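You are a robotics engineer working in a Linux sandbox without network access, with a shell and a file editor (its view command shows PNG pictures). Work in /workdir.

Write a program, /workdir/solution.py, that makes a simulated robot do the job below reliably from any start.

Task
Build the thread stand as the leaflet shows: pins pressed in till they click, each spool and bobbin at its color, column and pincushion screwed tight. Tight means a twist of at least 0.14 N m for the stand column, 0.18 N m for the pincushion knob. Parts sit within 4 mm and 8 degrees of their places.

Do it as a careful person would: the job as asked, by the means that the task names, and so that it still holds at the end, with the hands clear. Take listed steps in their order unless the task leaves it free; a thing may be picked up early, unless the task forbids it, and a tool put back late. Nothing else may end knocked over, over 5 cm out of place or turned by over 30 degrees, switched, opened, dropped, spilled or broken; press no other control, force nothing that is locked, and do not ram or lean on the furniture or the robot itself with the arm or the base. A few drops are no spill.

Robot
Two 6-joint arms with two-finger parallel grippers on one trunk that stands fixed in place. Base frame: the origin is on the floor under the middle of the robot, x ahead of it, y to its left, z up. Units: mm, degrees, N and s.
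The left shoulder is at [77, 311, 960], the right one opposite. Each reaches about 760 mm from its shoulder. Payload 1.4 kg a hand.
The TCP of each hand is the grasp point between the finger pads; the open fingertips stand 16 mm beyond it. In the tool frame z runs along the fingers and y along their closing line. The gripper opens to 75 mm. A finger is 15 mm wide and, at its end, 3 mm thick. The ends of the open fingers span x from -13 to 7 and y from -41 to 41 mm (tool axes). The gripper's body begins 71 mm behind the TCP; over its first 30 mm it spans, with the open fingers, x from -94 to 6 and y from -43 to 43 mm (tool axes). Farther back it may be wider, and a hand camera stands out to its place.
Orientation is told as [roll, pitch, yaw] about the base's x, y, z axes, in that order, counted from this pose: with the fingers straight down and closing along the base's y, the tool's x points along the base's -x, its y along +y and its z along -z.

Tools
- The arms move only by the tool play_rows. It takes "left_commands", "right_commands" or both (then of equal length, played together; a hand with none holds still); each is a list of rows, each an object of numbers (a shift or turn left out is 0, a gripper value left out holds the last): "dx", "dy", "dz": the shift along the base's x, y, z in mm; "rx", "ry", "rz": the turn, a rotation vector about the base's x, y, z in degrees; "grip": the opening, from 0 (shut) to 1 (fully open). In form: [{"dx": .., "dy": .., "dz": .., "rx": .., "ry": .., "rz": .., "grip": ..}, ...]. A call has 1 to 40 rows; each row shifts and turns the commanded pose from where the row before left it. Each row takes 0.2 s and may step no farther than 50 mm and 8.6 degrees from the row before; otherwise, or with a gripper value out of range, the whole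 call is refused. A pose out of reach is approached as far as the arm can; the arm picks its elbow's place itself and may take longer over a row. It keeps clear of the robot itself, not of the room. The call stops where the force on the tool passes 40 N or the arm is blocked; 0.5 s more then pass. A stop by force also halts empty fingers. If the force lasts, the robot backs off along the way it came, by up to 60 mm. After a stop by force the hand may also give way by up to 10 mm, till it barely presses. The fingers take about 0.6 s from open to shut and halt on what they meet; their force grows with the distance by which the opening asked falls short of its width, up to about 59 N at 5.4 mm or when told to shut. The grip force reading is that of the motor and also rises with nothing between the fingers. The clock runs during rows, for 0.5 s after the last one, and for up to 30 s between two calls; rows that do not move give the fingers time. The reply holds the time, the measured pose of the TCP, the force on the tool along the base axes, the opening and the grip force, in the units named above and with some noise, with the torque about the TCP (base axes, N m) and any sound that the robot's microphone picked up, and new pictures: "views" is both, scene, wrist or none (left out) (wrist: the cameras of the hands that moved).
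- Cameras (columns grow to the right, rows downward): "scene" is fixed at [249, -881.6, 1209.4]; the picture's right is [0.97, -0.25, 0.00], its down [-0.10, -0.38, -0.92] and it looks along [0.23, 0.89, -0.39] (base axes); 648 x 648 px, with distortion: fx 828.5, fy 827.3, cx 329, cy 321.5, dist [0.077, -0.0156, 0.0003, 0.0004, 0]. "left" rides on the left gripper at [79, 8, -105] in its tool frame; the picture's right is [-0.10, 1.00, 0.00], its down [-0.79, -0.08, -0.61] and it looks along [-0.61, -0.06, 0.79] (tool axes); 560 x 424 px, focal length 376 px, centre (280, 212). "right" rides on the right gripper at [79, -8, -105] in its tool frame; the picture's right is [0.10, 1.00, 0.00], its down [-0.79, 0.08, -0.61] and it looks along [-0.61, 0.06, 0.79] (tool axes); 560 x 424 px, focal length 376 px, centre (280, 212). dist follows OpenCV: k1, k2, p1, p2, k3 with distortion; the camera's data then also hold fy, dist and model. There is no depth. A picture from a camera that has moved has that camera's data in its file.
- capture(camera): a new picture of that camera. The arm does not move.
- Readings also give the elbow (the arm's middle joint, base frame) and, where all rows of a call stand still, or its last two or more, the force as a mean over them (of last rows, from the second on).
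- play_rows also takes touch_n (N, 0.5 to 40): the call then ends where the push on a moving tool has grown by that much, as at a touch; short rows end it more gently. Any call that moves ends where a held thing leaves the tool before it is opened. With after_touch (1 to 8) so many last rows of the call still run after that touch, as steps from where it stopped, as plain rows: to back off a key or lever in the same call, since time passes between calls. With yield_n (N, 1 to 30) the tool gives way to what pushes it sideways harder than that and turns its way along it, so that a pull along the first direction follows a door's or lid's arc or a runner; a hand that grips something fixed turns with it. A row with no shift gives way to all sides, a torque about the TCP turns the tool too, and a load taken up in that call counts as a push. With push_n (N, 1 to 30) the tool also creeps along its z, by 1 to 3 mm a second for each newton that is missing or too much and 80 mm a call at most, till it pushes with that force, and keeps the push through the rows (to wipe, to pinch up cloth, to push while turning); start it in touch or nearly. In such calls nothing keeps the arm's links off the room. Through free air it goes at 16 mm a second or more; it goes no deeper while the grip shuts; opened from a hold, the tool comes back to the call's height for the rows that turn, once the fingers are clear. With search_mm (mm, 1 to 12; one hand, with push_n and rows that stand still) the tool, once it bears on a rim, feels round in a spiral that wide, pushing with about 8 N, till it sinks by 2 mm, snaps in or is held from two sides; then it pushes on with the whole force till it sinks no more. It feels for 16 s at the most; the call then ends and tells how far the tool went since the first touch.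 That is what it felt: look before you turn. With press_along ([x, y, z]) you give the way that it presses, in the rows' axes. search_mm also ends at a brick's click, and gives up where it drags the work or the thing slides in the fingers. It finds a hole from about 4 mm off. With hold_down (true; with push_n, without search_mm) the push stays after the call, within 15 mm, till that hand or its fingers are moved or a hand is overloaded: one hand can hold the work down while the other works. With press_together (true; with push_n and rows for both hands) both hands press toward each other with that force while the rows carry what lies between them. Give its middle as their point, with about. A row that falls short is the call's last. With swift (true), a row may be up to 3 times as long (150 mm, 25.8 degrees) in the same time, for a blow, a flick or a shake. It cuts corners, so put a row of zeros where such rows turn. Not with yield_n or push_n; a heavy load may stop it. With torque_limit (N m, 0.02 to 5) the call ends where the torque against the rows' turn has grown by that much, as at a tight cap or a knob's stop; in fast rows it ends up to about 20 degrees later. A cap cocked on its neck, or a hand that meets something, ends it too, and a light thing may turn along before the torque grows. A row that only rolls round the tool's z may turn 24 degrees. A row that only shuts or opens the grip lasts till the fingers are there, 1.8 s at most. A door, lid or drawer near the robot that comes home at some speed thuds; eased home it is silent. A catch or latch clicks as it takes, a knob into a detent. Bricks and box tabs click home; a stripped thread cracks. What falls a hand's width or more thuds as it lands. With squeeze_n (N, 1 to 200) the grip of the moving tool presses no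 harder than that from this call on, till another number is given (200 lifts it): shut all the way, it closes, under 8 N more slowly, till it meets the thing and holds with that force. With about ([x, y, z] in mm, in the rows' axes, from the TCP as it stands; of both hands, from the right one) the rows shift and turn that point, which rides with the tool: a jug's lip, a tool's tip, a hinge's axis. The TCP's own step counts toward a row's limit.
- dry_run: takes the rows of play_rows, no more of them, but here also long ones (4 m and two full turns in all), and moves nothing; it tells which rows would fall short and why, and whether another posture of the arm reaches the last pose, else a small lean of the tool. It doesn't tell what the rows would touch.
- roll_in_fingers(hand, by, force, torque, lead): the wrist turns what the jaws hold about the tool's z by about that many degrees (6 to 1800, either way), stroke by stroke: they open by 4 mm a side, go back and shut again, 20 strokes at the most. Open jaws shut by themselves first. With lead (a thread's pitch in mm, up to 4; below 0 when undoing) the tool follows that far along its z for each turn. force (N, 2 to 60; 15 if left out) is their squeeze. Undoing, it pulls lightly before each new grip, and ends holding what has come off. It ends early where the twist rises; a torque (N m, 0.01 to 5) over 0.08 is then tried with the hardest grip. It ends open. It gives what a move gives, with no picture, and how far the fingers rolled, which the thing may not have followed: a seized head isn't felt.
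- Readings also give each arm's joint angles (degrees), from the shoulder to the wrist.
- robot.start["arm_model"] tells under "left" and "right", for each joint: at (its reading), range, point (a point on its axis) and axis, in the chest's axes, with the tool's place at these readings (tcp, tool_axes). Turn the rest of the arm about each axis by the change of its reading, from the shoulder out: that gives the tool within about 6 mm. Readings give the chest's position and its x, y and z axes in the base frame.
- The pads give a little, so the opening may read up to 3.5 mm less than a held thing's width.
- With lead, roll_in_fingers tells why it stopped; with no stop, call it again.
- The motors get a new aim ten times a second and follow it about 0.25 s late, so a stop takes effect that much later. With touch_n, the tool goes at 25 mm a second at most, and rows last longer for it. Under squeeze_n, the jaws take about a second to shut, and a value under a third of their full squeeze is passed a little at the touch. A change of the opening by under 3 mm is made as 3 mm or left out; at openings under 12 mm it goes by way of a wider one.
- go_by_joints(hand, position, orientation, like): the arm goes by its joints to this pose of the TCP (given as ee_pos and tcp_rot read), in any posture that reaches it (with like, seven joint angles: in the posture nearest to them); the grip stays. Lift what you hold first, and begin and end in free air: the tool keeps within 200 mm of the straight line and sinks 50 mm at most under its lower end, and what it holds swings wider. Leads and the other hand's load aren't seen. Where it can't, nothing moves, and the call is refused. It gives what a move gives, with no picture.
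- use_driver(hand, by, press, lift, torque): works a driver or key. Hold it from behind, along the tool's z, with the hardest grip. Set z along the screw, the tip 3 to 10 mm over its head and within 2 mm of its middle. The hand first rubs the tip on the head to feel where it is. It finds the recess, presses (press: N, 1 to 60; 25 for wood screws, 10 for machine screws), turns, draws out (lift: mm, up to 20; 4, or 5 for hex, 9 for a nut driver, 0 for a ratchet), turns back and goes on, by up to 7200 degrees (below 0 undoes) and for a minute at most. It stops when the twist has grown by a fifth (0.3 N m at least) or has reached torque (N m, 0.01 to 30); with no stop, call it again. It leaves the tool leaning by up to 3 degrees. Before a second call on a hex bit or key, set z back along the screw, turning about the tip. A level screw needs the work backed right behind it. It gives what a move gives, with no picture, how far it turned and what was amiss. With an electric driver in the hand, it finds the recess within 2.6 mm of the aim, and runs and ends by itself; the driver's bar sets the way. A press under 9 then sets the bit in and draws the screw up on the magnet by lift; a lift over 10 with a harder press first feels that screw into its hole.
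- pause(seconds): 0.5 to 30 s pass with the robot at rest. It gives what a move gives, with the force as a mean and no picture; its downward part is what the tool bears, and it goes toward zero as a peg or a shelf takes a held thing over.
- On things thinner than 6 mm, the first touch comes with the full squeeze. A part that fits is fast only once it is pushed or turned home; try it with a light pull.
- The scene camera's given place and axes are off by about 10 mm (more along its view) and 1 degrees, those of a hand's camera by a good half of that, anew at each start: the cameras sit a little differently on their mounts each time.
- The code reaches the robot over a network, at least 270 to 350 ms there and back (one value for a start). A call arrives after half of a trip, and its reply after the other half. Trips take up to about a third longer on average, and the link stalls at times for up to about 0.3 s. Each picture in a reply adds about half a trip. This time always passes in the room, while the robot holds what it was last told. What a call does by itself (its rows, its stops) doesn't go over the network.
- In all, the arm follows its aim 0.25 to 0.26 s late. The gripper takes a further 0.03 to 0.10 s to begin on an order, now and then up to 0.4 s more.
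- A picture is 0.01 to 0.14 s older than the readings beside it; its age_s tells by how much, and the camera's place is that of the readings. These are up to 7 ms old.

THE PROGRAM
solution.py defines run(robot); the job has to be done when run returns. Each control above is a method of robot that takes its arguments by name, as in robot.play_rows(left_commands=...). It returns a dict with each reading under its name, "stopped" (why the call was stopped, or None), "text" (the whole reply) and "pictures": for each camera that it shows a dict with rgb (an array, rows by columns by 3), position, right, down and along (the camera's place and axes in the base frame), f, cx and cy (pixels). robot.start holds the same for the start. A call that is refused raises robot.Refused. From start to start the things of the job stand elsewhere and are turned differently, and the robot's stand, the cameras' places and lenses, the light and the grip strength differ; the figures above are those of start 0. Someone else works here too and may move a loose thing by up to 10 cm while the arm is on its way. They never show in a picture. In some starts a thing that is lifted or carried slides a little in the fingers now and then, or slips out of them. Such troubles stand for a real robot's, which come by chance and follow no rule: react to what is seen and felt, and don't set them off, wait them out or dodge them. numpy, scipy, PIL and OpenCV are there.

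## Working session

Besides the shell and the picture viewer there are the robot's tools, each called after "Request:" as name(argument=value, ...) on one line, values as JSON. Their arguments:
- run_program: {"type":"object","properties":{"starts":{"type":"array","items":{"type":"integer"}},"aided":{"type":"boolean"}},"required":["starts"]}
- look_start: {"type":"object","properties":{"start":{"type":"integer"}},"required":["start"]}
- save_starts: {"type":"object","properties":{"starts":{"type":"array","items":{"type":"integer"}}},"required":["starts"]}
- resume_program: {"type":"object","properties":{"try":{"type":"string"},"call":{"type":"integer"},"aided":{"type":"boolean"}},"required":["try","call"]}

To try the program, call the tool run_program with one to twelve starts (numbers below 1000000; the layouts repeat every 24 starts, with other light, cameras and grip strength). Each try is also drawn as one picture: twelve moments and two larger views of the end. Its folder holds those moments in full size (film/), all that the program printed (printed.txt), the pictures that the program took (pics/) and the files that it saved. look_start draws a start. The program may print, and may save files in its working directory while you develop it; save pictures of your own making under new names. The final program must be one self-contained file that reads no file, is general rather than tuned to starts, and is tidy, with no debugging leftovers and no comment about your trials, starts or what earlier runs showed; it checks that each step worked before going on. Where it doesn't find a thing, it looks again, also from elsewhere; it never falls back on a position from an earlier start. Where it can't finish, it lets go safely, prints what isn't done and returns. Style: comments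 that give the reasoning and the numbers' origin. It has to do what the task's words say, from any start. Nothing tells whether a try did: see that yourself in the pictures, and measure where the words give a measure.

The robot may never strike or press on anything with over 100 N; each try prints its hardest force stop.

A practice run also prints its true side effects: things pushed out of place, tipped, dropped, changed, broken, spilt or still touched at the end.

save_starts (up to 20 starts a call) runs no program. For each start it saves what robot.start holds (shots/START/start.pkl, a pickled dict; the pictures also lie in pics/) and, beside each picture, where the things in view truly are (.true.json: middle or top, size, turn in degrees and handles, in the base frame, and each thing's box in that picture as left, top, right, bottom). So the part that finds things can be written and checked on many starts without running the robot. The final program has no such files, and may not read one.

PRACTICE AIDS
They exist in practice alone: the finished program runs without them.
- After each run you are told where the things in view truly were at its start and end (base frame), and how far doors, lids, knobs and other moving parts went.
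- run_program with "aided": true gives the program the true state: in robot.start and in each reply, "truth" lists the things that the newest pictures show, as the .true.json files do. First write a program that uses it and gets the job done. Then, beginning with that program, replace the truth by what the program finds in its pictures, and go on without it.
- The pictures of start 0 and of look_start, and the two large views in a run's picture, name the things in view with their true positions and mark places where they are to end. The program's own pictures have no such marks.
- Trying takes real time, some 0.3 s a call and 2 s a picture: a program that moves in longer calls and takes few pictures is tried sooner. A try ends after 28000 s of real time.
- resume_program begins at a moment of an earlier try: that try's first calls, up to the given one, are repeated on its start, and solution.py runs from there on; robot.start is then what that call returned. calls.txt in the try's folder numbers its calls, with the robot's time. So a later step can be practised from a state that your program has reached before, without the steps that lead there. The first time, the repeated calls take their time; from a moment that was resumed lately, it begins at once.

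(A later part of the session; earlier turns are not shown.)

```bash
cd /workdir && wc -l src/* && cat src/85_handle.py
```

```text
   162 src/10_geometry.py
    56 src/20_hand.py
   272 src/30_arm.py
   168 src/40_view.py
   249 src/50_things.py
    36 src/55_shapes.py
   120 src/60_calibrate.py
   213 src/70_table.py
   351 src/75_plan.py
   208 src/80_look.py
   202 src/85_handle.py
   427 src/90_build.py
  2464 total


# ---------------------------------------------------------------------------
# Handling: picking up, carrying, setting down
# ---------------------------------------------------------------------------

# The fingers' squeeze (N; 200 lifts the limit). Plastic parts need little, while the
# smooth thimble would swing between the pads.
SQUEEZES, LIGHT_SQUEEZE = {PIN: 200, COLUMN: 200, CUSHION: 200, STUD: 200, THIMBLE: 35}, 18
# How far a picture may shift (mm) and turn (degrees) a held part from where it was gripped: across the
# camera's sight, sideways and along it. A pin is too thin to show its distance or its lean along the
# sight, and the thimble mirrors the fingers, so these are left as they were picked up.
FREEDOMS = {PIN: ((1, 0.5, 0.05), (1, 0.1, 1)), THIMBLE: ((1, 0.05, 0.05), (0.1, 0.1, 0.1))}
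USUAL_FREEDOM = ((1.2, 0.6, 1), (2, 2, 2))


def hand_for(held, R, target, rise=0.0):
    """The pose, turned as little as can be from R, that brings a held part to a target."""
    R = swing(R @ held.axis, target.axis) @ R
    return target.p + rise * UP - R @ held.p, R


class Hands(Eyes):
    def __init__(self, robot):
        super().__init__(robot)
        # The grasp in use, how the part sat in it when that was last known well, and whether by touch.
        self.grasp, self.gripped, self.felt = None, None, False

    def hover(self, arm, p, R, point, gap=6, within=0.7, tries=10):
        """Bring a point of the hand a gap short of a pose, on the way that the shoulder alone
        would take it down. Returns whether the hand had to move."""
        slopes = jacobian(arm.q)
        down = unit(slopes[:3, 1] + cross(slopes[3:, 1], R @ point))
        p = p + gap * down / down[2]
        off = arm.settle(p, R, within, point, loose=down, tries=0)
        if off < 1.25 * within:
            return False
        if off > 3:
            arm.line(p, R, 25, free=False)
        arm.settle(p, R, within, point, loose=down, tries=tries)
        return True

    def reach(self, hold, thing, views=()):
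        """Lower the open fingers round a thing, checking on the way that it is still there."""
        arm, grasp = hold.arm, hold.grasp
        arm.grip(grasp.opening)
        views = [view for view in views if view.arm is arm]
        views.append(self.go(arm, arm.joints_for(*grasp.hand(hold.thing, hold.rise))))
        spun = hold.thing
        for rise in (7, 0):
            if self.refit(spun, views[-1:]).support < 0.35:
                raise Trouble(f"the {thing.shape.name} is not where it was")
            spun = self.refit(spun, views)
            if rise:
                arm.line(*grasp.hand(spun, rise), 50, views="wrist")
                views.append(arm.view())
        if thing.shape is PIN and abs(thing.axis[2]) < 0.5:
            # A lying pin is caught only by fingers that touch the ground.
            self.hover(arm, *grasp.hand(spun), grasp.pad, within=1.4)
            arm.sink(10, 1.5)
        else:
            arm.line(*grasp.hand(spun), 20)
            arm.settle(*grasp.hand(spun), within=1.6, point=grasp.pad, tries=6)
        return spun

    def close(self, arm, grasp, shape):
        arm.grip(0, squeeze_n=SQUEEZES.get(shape, LIGHT_SQUEEZE))
        # The pads give by up to 3.5 mm.
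        if not max(grasp.width - 4.5, 0.8) < arm.opening < grasp.width + 2.5:
            arm.grip(grasp.opening)
            raise Trouble(f"the fingers did not close on the {shape.name}")

    def pick(self, hold, thing, views):
        arm, grasp = hold.arm, hold.grasp
        spun = self.reach(hold, thing, views)
        held = spun.relative(*arm.pose())
        self.close(arm, grasp, thing.shape)
        # Closing centres the part between the pads and squares it with them.
        planned = grasp.part(thing.shape)
        held.p[1] = planned.p[1]
        held.R = swing(held.axis, held.axis * [1, 0, 1]) @ held.R
        arm.held, self.gripped, self.grasp, self.felt = held, held, grasp, False
        self.table.take(thing)
        p, R = arm.pose()
        arm.line(p + hold.rise * UP, R, 35, free=False, views="wrist")
        self.sight_held(arm.view(), carried=True)

    def has_dropped(self, arm):
        return arm.opening < max(self.grasp.width - 6, 0.8)

    def sight_held(self, view, carried=False):
        """Bring the held part's pose in the tool frame up to date with a picture, and return it.

        One picture tells little of its distance, so that stays near what was known before.
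        After a carry, or if it fits badly, it may have slid down or tipped.
        """
        arm, (p, R) = view.arm, view.tool
        guess, pivot = self.gripped.carried(p, R), p + R @ self.grasp.pad
        if self.has_dropped(arm):
            raise Trouble(f"the {guess.shape.name} has slipped out of the fingers")
        shifts, turns = FREEDOMS.get(guess.shape, USUAL_FREEDOM)
        sight = unit(guess.at(0) - view.eye)
        across = unit(cross(R[:, 1], sight))

        def fitted(thing, start=None):
            return fit(thing, [view], (*shifts[:2], 0.05) if self.felt else shifts, turns, (6, 4, 3, 2),
                       np.c_[across, cross(sight, across), sight], pivot=thing.at(0), start=start)

        def slid(thing):
            """The thing slid to where its foot's outline fits clearly better, if there is such a place."""
            outline, slides = thing.outline(view), np.outer(np.arange(-28, 21) / 2, UP)
            foot = (outline[0] - thing.at(0)) @ thing.axis < 4
            scores = view.match([column[foot] for column in outline],
                                view.project(thing.at(0) + slides) - view.project(thing.at(0))).sum(0) / max(foot.sum(), 1)
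            clearly = scores.max() > max(0.35, scores[26:31].max() + 0.2)
            return thing.carried(slides[scores.argmax()], np.eye(3)) if clearly else thing

        seen = steady = fitted(guess, arm.held.carried(p, R))
        if carried and (lower := slid(steady)) is not steady:
            seen = max(fitted(lower), steady, key=lambda thing: thing.support - 0.05 * (thing is steady))
        if seen.support < (0.35 if guess.shape in FREEDOMS else 0.5):
            # It swings freely about the line between the pads, and rocks a little across it.
            tipped = [slid(guess.relative(pivot, np.eye(3)).carried(pivot, turn(R @ [rock, tilt, 0] * DEG)))
                      for tilt in range(-42, 43, 6) for rock in (-6, -3, 0, 3, 6)]
            tipped.sort(key=lambda thing: -view.agreement(thing.outline(view)))
            seen = max([seen, *map(fitted, tipped[:8])], key=lambda thing: thing.support + 0.15 * (thing is seen))
        if seen.support > 0.3:
            arm.held = seen.relative(p, R)
            if seen is not steady:
                self.gripped, self.felt = arm.held, False
        elif carried:
            raise Trouble(f"the {guess.shape.name} does not show between the fingers")
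        return arm.held

    def carry(self, hold):
        """Bring the held part over its destination. Returns the hand's turn there and its picture."""
        arm = hold.arm
        planned = self.grasp.part(arm.held.shape)
        if norm(arm.held.p - planned.p) > 4 or angle(arm.held.axis, planned.axis) > 4 * DEG:
            hold = self.planner.hold(arm, self.grasp.as_seen(arm.held), hold.thing, hold.rise)
            if hold is None:
                raise Trouble(f"the {arm.held.shape.name} sits too badly in the fingers")
        p, R = hand_for(arm.held, hold.grasp.hand(hold.thing)[1], hold.thing, hold.rise)
        return hold, R, self.go(arm, arm.joints_for(p, R, spare=3 * DEG))

    def let_go(self, arm, rise):
        arm.relax()
        arm.grip(self.grasp.opening)
        arm.held = None
        self.withdraw(arm, rise)

    def withdraw(self, arm, rise):
        """Go straight up as far as the arm reaches, and the rest by the shoulder."""
        (p, R), straight = arm.pose(), rise
        while straight > 5 and arm.joints_for(p + straight * UP, R, spare=3 * DEG) is None:
            straight -= 5
        if straight > 5:
            arm.line(p + straight * UP, R, 50, views="wrist")
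        if straight < rise:
            arm.rise(rise - straight)

    def put(self, hold):
        """Set the held part down on bare ground."""
        arm = hold.arm
        hold, R, view = self.carry(hold)
        # A part that the picture does not show is still set down, by what was known of it.
        with contextlib.suppress(Trouble):
            self.sight_held(view, carried=True)
        held, rest = arm.held, hold.thing
        if self.has_dropped(arm):
            raise Trouble(f"the {held.shape.name} has slipped out of the fingers")
        arm.line(*hand_for(held, R, rest, 5), 35, free=False)
        arm.sink(held.carried(*arm.pose()).p[2] - rest.p[2] + 1.5, 2.5)
        left = held.carried(*arm.pose())
        # A part that leans on its rim rights itself.
        self.table.loose.append(left if left.axis[2] < 0.7 else resting(left.shape, left.at(0), self.table.grounds(left.p)[-1]))
        self.let_go(arm, hold.rise)

    def put_aside(self, arm):
        """Set the held part down in any way that the grasp allows. A pin that is stood up will topple."""
        grasp, thing = self.grasp.as_seen(arm.held), arm.held.carried(*arm.pose())
        tilts = (90 * DEG, 0) if thing.shape is PIN else (0, 90 * DEG)
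        for tilt, place in itertools.product((*tilts, angle(thing.axis, UP)), self.planner.free_places(arm, thing, 8)):
            holds = [self.planner.hold(arm, grasp, resting(thing.shape, place, place[2], tilt, bearing * DEG))
                     for bearing in range(0, 360 if tilt else 1, 45)]
            if any(holds):
                self.grasp = grasp
                return self.put(min(filter(None, holds), key=lambda hold: hold.cost))
        raise Trouble(f"there is no room to set the {thing.shape.name} down")

    def recover(self):
        """After trouble: get the hands clear, and find out where things are."""
        for arm in self.arms:
            if arm.held and self.has_dropped(arm):
                # It has fallen, most likely not far from here.
                self.table.loose.append(resting(arm.held.shape, arm.pose()[0], TABLE))
                arm.held = None
            for _ in range(4):
                if self.planner.leeway(arm, arm.q, arm.opening, arm.held) < 10:
                    (self.let_go if self.grasp and not arm.held else self.withdraw)(arm, 30)
        if self.base_lost:
            self.find_base()
```

```bash
cd /workdir && cat src/90_build.py && cat dev/t9.py
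```

```text
# ---------------------------------------------------------------------------
# Building the stand
# ---------------------------------------------------------------------------

# The leaflet's steps. The pins may go into their holes in any order.
CENTRE = np.zeros(3)
STEPS = [[Seat(COLUMN, CENTRE, 772, 785)],
         [Seat(PIN, SITES[name], 760.5, 772.1) for name in COLOURS],
         *[[Seat(SPOOLS[name], SITES[name], 772.1, 835.5)] for name in COLOURS],
         *[[Seat(BOBBINS[name], SITES[name], 817.1, 835.5)] for name in COLOURS],
         [Seat(THIMBLE, SITES["peg"], 771.5, 785.5)],
         [Seat(DISH, CENTRE, 867, 881.3)],
         [Seat(CUSHION, CENTRE, 870.5, 881.3)]]
# These parts go in only a few mm by their weight; so much shows that they have. For the others it is 4.5.
SHORT_ENTRIES = {PIN: 1.1, COLUMN: 3.0, CUSHION: 2.5}
# The task's tolerance for a part's place.
TOLERANCE = 4.0
# The twist that is aimed at, over what free turning reads: about twice what the task
# asks for, since the reading is reckoned from the motors.
TWISTS = {COLUMN: 0.30, CUSHION: 0.35}
# Where a part is tried next if it bears on a rim, along and across the camera's sight (mm).
# Holes take their parts from about 1.4 mm off, and the distance is what is least sure.
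OFFSETS_TO_TRY = [(0, 0), (0, 0), (1.7, 0), (-1.7, 0), (0, 0), (0, 1.5), (0, -1.5), (3.2, 0), (-3.2, 0)]


class Builder(Hands):
    def __init__(self, robot):
        super().__init__(robot)
        # The parts on the base by their seats, and the seats whose parts are fully home.
        self.mounted, self.done = {}, set()
        # Where the base stood when it was last found handy, and the troubles since the last pick.
        self.handy, self.setbacks = None, 0
        self.refused = robot.Refused

    def draw_base_near(self):
        """Slide the base, by its stud or its column, to where both hands can work on it from above."""
        if self.handy is not None and apart(self.handy, self.table.base.p) < 25:
            return
        self.find_base()
        shift = self.planner.nearer_base() - self.table.base.p
        handle = max(self.table.fitted(), key=lambda part: (part.shape is COLUMN, part.shape is STUD))

        def cost(hold):
            p, R = hold.grasp.hand(hold.thing)
            q = hold.arm.joints_for(p + shift, R)
            return np.inf if q is None else hold.cost + strain(q) + abs(hold.grasp.lean)

        holds = [self.planner.hold(arm, grasp, handle)
                 for arm in self.arms for grasp in grasps_of(handle.shape) if norm(shift) > 25]
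        hold = min(filter(None, holds), key=cost, default=None)
        if hold and cost(hold) < np.inf:
            self.slide_base(hold, shift)
            self.find_base()
        self.handy = self.table.base.p.copy()

    def slide_base(self, hold, shift):
        arm, grasp, handle, self.grasp = hold.arm, hold.grasp, hold.thing, hold.grasp
        arm.grip(grasp.opening)
        self.sight_base(self.go(arm, arm.joints_for(*grasp.hand(handle, hold.rise))))
        if apart(self.table.base.p, handle.p) > 10:
            raise Trouble("the base is not where it was")
        p, R = grasp.hand(Thing(handle.shape, at_height(self.table.base.p, handle.p[2]), handle.R))
        arm.line(p, R, 25)
        arm.settle(p, R, within=1.4, point=grasp.pad, tries=6)
        self.close(arm, grasp, handle.shape)
        try:
            arm.line(p + shift, R, 40, free=False)
        finally:
            self.table.base.p += at_height(arm.pose()[0] - p, 0)
            self.let_go(arm, 45)

    # -- Fitting a part

    def aim(self, arm, seat, R, carried=False):
        """Look at the held part and the base. Returns the hand's pose that puts the one on the other's seat."""
        view = arm.view()
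        held = self.sight_held(view, carried)
        # Making up for more would take the hand out of the room that was planned for it.
        if angle(R @ held.axis, UP) > 8 * DEG:
            raise Trouble(f"the {seat.shape.name} has tipped in the fingers")
        return hand_for(held, R, seat.on(self.sight_base(view)))

    def depth(self, arm, seat, p, R):
        """How far the held part's foot is below the rim that it is to pass, if this pose would seat it."""
        above = arm.held.carried(*arm.pose()).at(0) - arm.held.carried(p, R).at(0)
        return seat.entry - seat.foot - above[2]

    def sink_and_aim(self, arm, seat, p, R, depth):
        arm.sink(depth - self.depth(arm, seat, p, R), 3.5)
        return self.aim(arm, seat, R)

    def bearing_aim(self, arm, seat, p, R):
        """The held part rests on the rim. If it seems to be below that, it is nearer along the camera's sight."""
        depth, sight = self.depth(arm, seat, p, R), arm.held.at(0) - arm.lens()[0]
        if abs(depth) > 6:
            raise Trouble(f"the {seat.shape.name} does not come down where it should")
        arm.held = self.gripped = arm.held.carried(sight * depth / (arm.pose()[1] @ sight)[2], np.eye(3))
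        self.felt = True
        return self.aim(arm, seat, R)

    def feel_rim(self, arm, seat, p, R):
        """Set the part down beside its hole. That touch tells its distance, which a picture hardly does."""
        travel, things = seat.entry - seat.foot, self.table.fitted()
        beside = max((p + travel * UP + side * R[:, 1] for side in (-7.5, 7.5)),
                     key=lambda p: self.table.elbow_room(p, R, arm.opening, things, 25))
        self.hover(arm, beside, R, arm.held.at(0), gap=9, within=1.4, tries=4)
        p, R = self.bearing_aim(arm, seat, *self.sink_and_aim(arm, seat, p, R, 7))
        arm.rise(6)
        return p, R

    def insert(self, hold, seat):
        """Bring the held part into its hole or onto its spike, as far as it goes."""
        arm = hold.arm
        hold, R, view = self.carry(hold)
        if apart(seat.on(self.sight_base(view)).p, hold.thing.p) > 10:
            raise Trouble("the base is not where it was")
        p, R = self.aim(arm, seat, R, carried=True)
        enough = SHORT_ENTRIES.get(seat.shape, 4.5)
        if seat.shape in (*SHORT_ENTRIES, *FREEDOMS):
            p, R = self.feel_rim(arm, seat, p, R)
        for along, sideways in OFFSETS_TO_TRY:
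            offset = (seat.entry - seat.foot) * UP + along * unit(at_height(-R[:, 0], 0)) + sideways * R[:, 1]
            for _ in range(4):
                if not self.hover(arm, p + offset, R, arm.held.at(0)):
                    break
                p, R = self.aim(arm, seat, R)
            p, R = self.sink_and_aim(arm, seat, p, R, enough + 3)
            if self.depth(arm, seat, p, R) > enough:
                if self.lower(arm, seat, p, R):
                    return
                (p, R), self.felt = self.aim(arm, seat, R, carried=True), False
            if not self.felt:
                p, R = self.bearing_aim(arm, seat, p, R)
            arm.rise(6)
        raise Trouble(f"the {seat.shape.name} does not go into its place")

    def lower(self, arm, seat, p, R):
        """Take a part that seems started the rest of its way down. Returns whether it truly was."""
        if seat.shape is PIN:
            # Beyond this force the pin slides through the fingers.
            return self.press(arm, p, R, arm.held.at(0), 24)
        if arm.pose()[0][2] - p[2] > 12:
            arm.line(p + 3 * UP, R, 25, free=False)
        arm.sink(arm.pose()[0][2] - p[2] + 1, 3 if seat.shape in TWISTS else 2)
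        return self.felt or self.depth(arm, seat, *self.aim(arm, seat, R)) > 7

    def press(self, arm, p, R, point, most):
        """Press a pin on to a pose, harder and harder, till it clicks. Returns whether it is in its hole.

        There it goes almost freely to 5 mm from home, where one on the rim stays at 11.
        The arm gives by about 0.2 mm for each newton, and may be stopped as blocked.
        """
        q = arm.joints_for(p, R, spare=4 * DEG)
        if q is None:
            raise Trouble(f"the {arm.side} arm cannot press there")
        arm.clicked = inside = False
        with contextlib.suppress(Trouble):
            for force in range(3, most + 1, 3):
                arm.follow([q + arm.press_lead(q, -force * UP)], free=False)
                here, turned = arm.pose()
                miss = here + turned @ point - p - R @ point
                inside |= miss[2] + 0.2 * force < 7.1
                if arm.clicked or norm(miss[:2]) > 5 + 0.15 * force or (force >= 15 and not inside):
                    break
        arm.relax()
        return arm.clicked or inside

    def press_top(self, seat):
        """Press a started pin home with the shut fingers' ends. Push fits take up to about 25 N."""
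        holds = [self.planner.seated(arm, Grasp(PIN, lean * DEG, PIN.height, FINGER_APEX[2]), seat)
                 for arm in self.arms for lean in range(0, 25, 6)]
        hold = min(filter(None, holds), key=lambda hold: hold.cost + 9 * hold.grasp.lean, default=None)
        if hold is None:
            raise Trouble("the pin's top is out of reach")
        arm, grasp, self.grasp = hold.arm, hold.grasp, hold.grasp
        arm.grip(0)
        view, presses = self.go(arm, arm.joints_for(*grasp.hand(hold.thing, hold.rise))), 0
        for _ in range(4):
            pin = self.off_seat(seat, view)
            p, R = grasp.hand(Thing(PIN, seat.on(self.sight_base(view)).p, hold.thing.R))
            self.hover(arm, p + at_height(pin.at(PIN.height) if pin else CENTRE, 4), R, grasp.pad, gap=11)
            arm.sink(arm.pose()[0][2] - p[2] + 8, 3)
            arm.clicked = False
            # Fingers that have missed the top sink on beside it.
            if arm.pose()[0][2] > p[2] - 5.5:
                self.press(arm, p, R, grasp.pad, 30)
                presses += 1
            self.withdraw(arm, 30)
            view = arm.view()
            if arm.clicked:
                return view
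            if presses == 3:
                print("A pin was pressed as hard as the arm can, but no click was heard.")
                return view
        raise Trouble("the fingers miss the pin's top")

    def mount(self, hold, seat):
        """Bring the held part as far home as it goes, and let go of it."""
        arm = hold.arm
        self.insert(hold, seat)
        self.mounted[seat] = seat.part()
        self.table.base.shape.parts.append(self.mounted[seat])
        if seat.shape is PIN and arm.clicked:
            self.done.add(seat)
        self.let_go(arm, hold.rise)
        return arm.view()

    def unmount(self, seat):
        self.table.base.shape.parts.remove(self.mounted.pop(seat))
        self.done.discard(seat)

    def lift_off(self, seat, height):
        """Take a part that has stuck on its way down off its spike again."""
        holds = [self.planner.seated(arm, grasp, seat) for arm in self.arms for grasp in grasps_of(seat.shape)]
        if hold := min(filter(None, holds), key=lambda hold: hold.cost + hold.grasp.cost, default=None):
            hold.thing.p[2] += height
            try:
                self.pick(hold, hold.thing, [])
            finally:
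                if hold.arm.held:
                    self.unmount(seat)

    # -- Checking

    def off_seat(self, seat, view):
        """A part on the base as a picture shows it, from the middle of its seat; None if it does not show it."""
        base = self.sight_base(view)
        target = seat.on(base)
        others = [base] + [part.carried(base.p, base.R) for part in base.shape.parts if part is not self.mounted[seat]]
        if seat.shape is PIN and seat not in self.done:
            # Until it has clicked, it stands about 4 mm high and may lean by 6 degrees.
            pin = target.relative(target.at(0), np.eye(3))
            tried = [pin.carried(target.at(4), turn(np.array([a, b, 0]) * DEG))
                     for a, b in itertools.product(range(-6, 7, 2), repeat=2)]
        else:
            tried = [target.carried(height * UP, np.eye(3)) for height in np.arange(-1, seat.entry - seat.foot + 2)]
        start = max(tried, key=lambda thing: view.agreement(thing.outline(view, others)))
        seen = fit(start, [view], (0.4, 0.4, 1), (2, 2, 1), others=others, pivot=start.at(0))
        # The thimble mirrors the wood, so the bare peg could pass for it.
        if seat.shape is THIMBLE:
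            peg = next(part for part in others if part.shape is PEG)
            if fit(peg, [view], (0.4, 0.4, 0.4), (0.2, 0.2, 1), others=others).support > 0.5:
                return None
        return seen.relative(target.p, np.eye(3)) if seen.support > 0.42 and seen.evidence > 15 else None

    def check(self, seat, views, limit=np.inf):
        """How far over its seat a part is. It is looked at from several sides before it counts
        as lost, or as higher than the limit."""
        views, place, heights = list(views), seat.on(self.table.base).p, []
        arm = views[-1].arm if views else self.nearest_arm(place)
        for index in range(len(views) + 3):
            if index == len(views):
                views.append(self.go(arm, self.planner.viewpoint(arm, place, views, 200)))
            with contextlib.suppress(Trouble):
                if part := self.off_seat(seat, views[index]):
                    heights.append(part.p[2])
                    if part.p[2] < limit:
                        break
        if heights:
            return min(heights)
        self.find_base()
        if apart(seat.on(self.table.base).p, place) > 15:
            return self.check(seat, [], limit)
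        self.unmount(seat)
        raise Trouble(f"the {seat.shape.name} is not in its place")

    # -- Threads

    def swing_round(self, arm, pose, axis_point, angles, push=0.0, **options):
        """Turn the hand from a pose about an upright axis, through these angles, pressing down."""
        p, R = pose
        goals = [arm.joints_for(axis_point + rot_z(a) @ (p - axis_point), rot_z(a) @ R, spare=5 * DEG) for a in angles]
        if any(q is None for q in goals):
            raise Trouble(f"the {arm.side} arm cannot turn that far")
        arm.follow([q + arm.press_lead(q, -push * UP) for q in goals], free=False, **options)
        return -arm.reply[arm.side + "_torque"][2] * np.sign(angles[-1] - angles[0])

    def screw(self, seat):
        """Turn a started part down, stroke by stroke, and tighten it."""
        part = seat.on(self.table.base).carried(4 * UP, np.eye(3))
        hold, sweep = max((self.planner.stroke(arm, part) for arm in self.arms), key=lambda stroke: stroke[1])
        if hold is None:
            raise Trouble(f"no hand can turn the {seat.shape.name}")
        arm, grasp, self.grasp = hold.arm, hold.grasp, hold.grasp
        arm.grip(grasp.opening)
        view = self.go(arm, arm.joints_for(*grasp.hand(hold.thing, hold.rise)))
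        # What the twist reads while the thread runs free; the joints' friction alone gives about this.
        middle, free = part.p, [0.07]
        # The threads take about four turns.
        for _ in range(int(10 * 360 * DEG / sweep)):
            seen = self.off_seat(seat, view)
            if seen is None or apart(middle, self.table.base.p) > 20:
                raise Trouble(f"the {seat.shape.name} is not where it was")
            height = max(seen.p[2], 0)
            middle = seat.on(self.table.base).p + height * UP
            pose = grasp.hand(Thing(seat.shape, middle, hold.thing.R))
            if norm(pose[0] - arm.pose()[0]) > 3:
                arm.line(*pose, 35)
                arm.settle(*pose, within=2.2, point=grasp.pad, tries=4)
            self.close(arm, grasp, seat.shape)
            # The fingers have drawn the part between them.
            p, R = arm.pose()
            middle = middle - R[:, 1] * ((middle - p) @ R[:, 1])
            turned = self.turn_down(arm, middle, sweep, sweep if height > 3 else 33 * DEG, free, TWISTS[seat.shape])
            if turned is None:
                self.let_go(arm, 45)
                return arm.view()
            arm.relax()
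            arm.grip(grasp.opening)
            self.swing_round(arm, grasp.hand(Thing(seat.shape, middle, hold.thing.R)), middle,
                             np.linspace(-turned, 0, int(turned / (7.5 * DEG)) + 2), views="wrist")
            view = arm.view()
        raise Trouble(f"the {seat.shape.name} does not get tight")

    def turn_down(self, arm, middle, sweep, piece, free, tight):
        """One clockwise stroke, in pieces. Returns its angle, or None once the twist has grown by `tight`.

        The base is held only by its friction on the table, so the hand presses down:
        lightly while the thread runs free, and hard for the last degrees.
        """
        pose, turned = arm.pose(), 0.0
        while turned < sweep - 1e-6:
            step = min(sweep - turned, piece)
            angles = np.linspace(turned, turned + step, int(step / (7 * DEG)) + 2)[1:]
            twist, turned = self.swing_round(arm, pose, middle, -angles, 4), angles[-1]
            if twist < np.median(free) + 0.13:
                free.append(twist)
                continue
            for turned in turned + np.arange(12) * 1.5 * DEG:
                twist = self.swing_round(arm, pose, middle, -turned + np.array([1, 0.5, 0]) * DEG, 12)
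                if twist > np.median(free) + tight:
                    return None
        return turned

    # -- The job

    def fetch(self, seats):
        """Get a part for one of some seats into a hand. Returns the hold in which it is to end,
        and the seat, which is None if it has to be set down first."""
        for arm in self.arms:
            if arm.held:
                # After trouble a new grasp may do better. A pin would topple, so it is kept longer.
                grasp = self.grasp.as_seen(arm.held)
                ends = [(hold, seat) for seat in seats if (hold := self.planner.seated(arm, grasp, seat))]
                if ends and self.setbacks < (5 if arm.held.shape is PIN else 3):
                    return min(ends, key=lambda end: end[0].cost)
                self.put_aside(arm)
        self.draw_base_near()
        thing, views = self.find(seats[0].shape)
        pick, put, seat = self.planner.route(thing, seats)
        self.setbacks = 0
        self.pick(pick, thing, views)
        return put, seat

    def advance(self, seats):
        """One move of a part toward one of some seats, and all that it then takes to get it home."""
        seat, views = next((seat for seat in seats if seat in self.mounted), None), []
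        if seat is None:
            hold, seat = self.fetch(seats)
            if seat is None:
                return self.put(hold)
            views = [self.mount(hold, seat)]
        if seat.shape in (PIN, *TWISTS) and seat not in self.done:
            self.check(seat, views)
            views = [self.press_top(seat) if seat.shape is PIN else self.screw(seat)]
        # A pin's top is too faint against the column to tell its height; the click has done that.
        limit = np.inf if seat.shape is PIN else TOLERANCE
        if (height := self.check(seat, views, limit)) > limit:
            if seat.shape not in TWISTS:
                self.lift_off(seat, height)
            raise Trouble(f"the {seat.shape.name} stayed {height:.0f} mm short of its place")
        self.done.add(seat)

    def persist(self, step, *arguments, tries=4):
        """Do a step; after trouble, get the hands clear and try it anew."""
        for _ in range(tries):
            try:
                if self.planner:
                    self.recover()
                return step(*arguments)
            except (Trouble, self.refused) as trouble:
                print("Trouble:", trouble)
                self.setbacks += 1
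        raise Trouble("too much went wrong")

    def build(self, steps):
        for seats in steps:
            # A part may be set down twice on its way.
            for _ in range(5 * len(seats)):
                if free := [seat for seat in seats if seat not in self.done]:
                    self.persist(self.advance, free, tries=10)
            if not self.done.issuperset(seats):
                raise Trouble(f"the {seats[0].shape.name} did not get to its place")

    def audit(self):
        """Look the whole stand over. The pins are hidden by now, but the spools stand on them."""
        middle = at_height(self.table.base.p, 825)
        views = [view for arm in self.arms for view in self.look_at(arm, middle, 2, 270)]
        for seat in [seat for seat in self.mounted if seat.shape is not PIN]:
            self.check(seat, views)

    def finish(self):
        """Leave the hands empty and clear of everything."""
        for arm in self.arms:
            if arm.held:
                self.put_aside(arm)
            arm.grip(FULL_OPENING)
            self.park(arm)


def run(robot):
    builder = Builder(robot)
    try:
        builder.persist(builder.survey)
        for _ in range(2):
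            builder.build(STEPS)
            builder.persist(builder.audit)
            if all(builder.done.issuperset(seats) for seats in STEPS):
                break
    except Trouble as trouble:
        print("Giving up:", trouble)
    with contextlib.suppress(Trouble):
        builder.persist(builder.finish)
    missing = [seat.shape.name for seats in STEPS for seat in seats if seat not in builder.done]
    print("Not done: " + ", ".join(missing) if missing else "The thread stand is built.")
"""replay sight_held over whole carries; error against the truth"""
from ov import *
from t1 import TN
np.set_printoptions(precision=1,suppress=True,linewidth=200)
S={}; names=sys.argv[2].split(',')
for d in sorted(glob.glob('/workdir/runs/'+sys.argv[1])):
    d=d.split('/')[-1]; r=Run(d); L0=[l.split() for l in open(f'/workdir/runs/{d}/out.txt')]; L0=[w for w in L0 if len(w)>3 and w[2][0]=='p' and w[2][1:].isdigit()]
    closes={int(w[2][1:])+1 for w in L0 if w[3]=='close'}; bears={int(w[2][1:]) for w in L0 if w[3]=='bears'}
    H=Hands.__new__(Hands); held=None
    for n in sorted(r.V):
        v=r.V[n]
        if not v['held'] or v['held'][0].split()[-1] not in names: held=None; continue
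        if n in closes:
            held=H.gripped=unpack(v['held']); H.felt=False; k=0; H.grasp=copy.copy(grasps_of(held.shape)[0]); H.grasp.width=v['opening']
            rt=[w for w in L0 if w[3]=='route' and int(w[2][1:])<=n][-1]; H.grasp.pad=np.array([H.grasp.pad[0],0,float(rt[6][1:])]); line=[]
        if held is None or k>7: continue
        F=r.fits(n); w=r.view(n); w.arm.held=held; g=H.gripped; k+=1
        try: held=H.sight_held(w,carried=k<3)
        except Trouble as e: print(d,n,e); continue
        if H.gripped is not g: print(d,n,held.shape.name,'SLID',held.p-g.p,'%.0f deg'%(angle(held.axis,g.axis)/DEG),'s%.2f'%held.support)
        if 'base' not in F: continue
        b=F['base']; p,R=w.tool
        if n in bears:
            seat=[s for Ss in STEPS for s in Ss if s.shape is held.shape][0]; dep=seat.entry-BASE_TOP+10-((held.carried(p,R).at(0)-b.p)@b.R)[2]; sight=held.at(0)-w.arm.lens()[0]
            held=H.gripped=held.carried(sight*dep/(R@sight)[2],np.eye(3)); H.felt=True
        T=v['truth']; h=held.carried(p,R); tb=[x for x in T if 'base' in x['name']]; L=[x for x in T if x['name']==TN[h.shape.name.split()[-1]] and norm(x['centre']-h.p)<25]
        if not tb or not L or 'held' not in F: continue
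        t=min(L,key=lambda x:norm(x['centre']-h.p)); f=unit(at_height(-R[:,0],0)); M=np.array([f,cross(UP,f),UP]); true=b.p+np.array(t['centre'])-[*tb[0]['centre'][:2],761.5]; tt=min(t['tilt'],180-t['tilt'])
        if len(sys.argv)>3 and (sys.argv[3]=='a' or abs(angle(h.axis,UP)/DEG-tt)>2): print(d,n,H.felt,M@(h.p-true),'tilt',M[:2]@h.axis/DEG,tt,'s%.2f'%held.support,'lean %.0f'%(math.asin(R[2,0])/-DEG))
        S.setdefault((h.shape.name.split()[-1],H.felt),[]).append(np.r_[M@(h.p-true),angle(h.axis,UP)/DEG-tt,M@(F['held'].p-true),angle(F['held'].axis,UP)/DEG-tt])
for k,v in sorted(S.items()): v=np.array(v); print(k,len(v),'new',v[:,:4].mean(0),v[:,:4].std(0),'old',v[:,4:].mean(0),v[:,4:].std(0))
```

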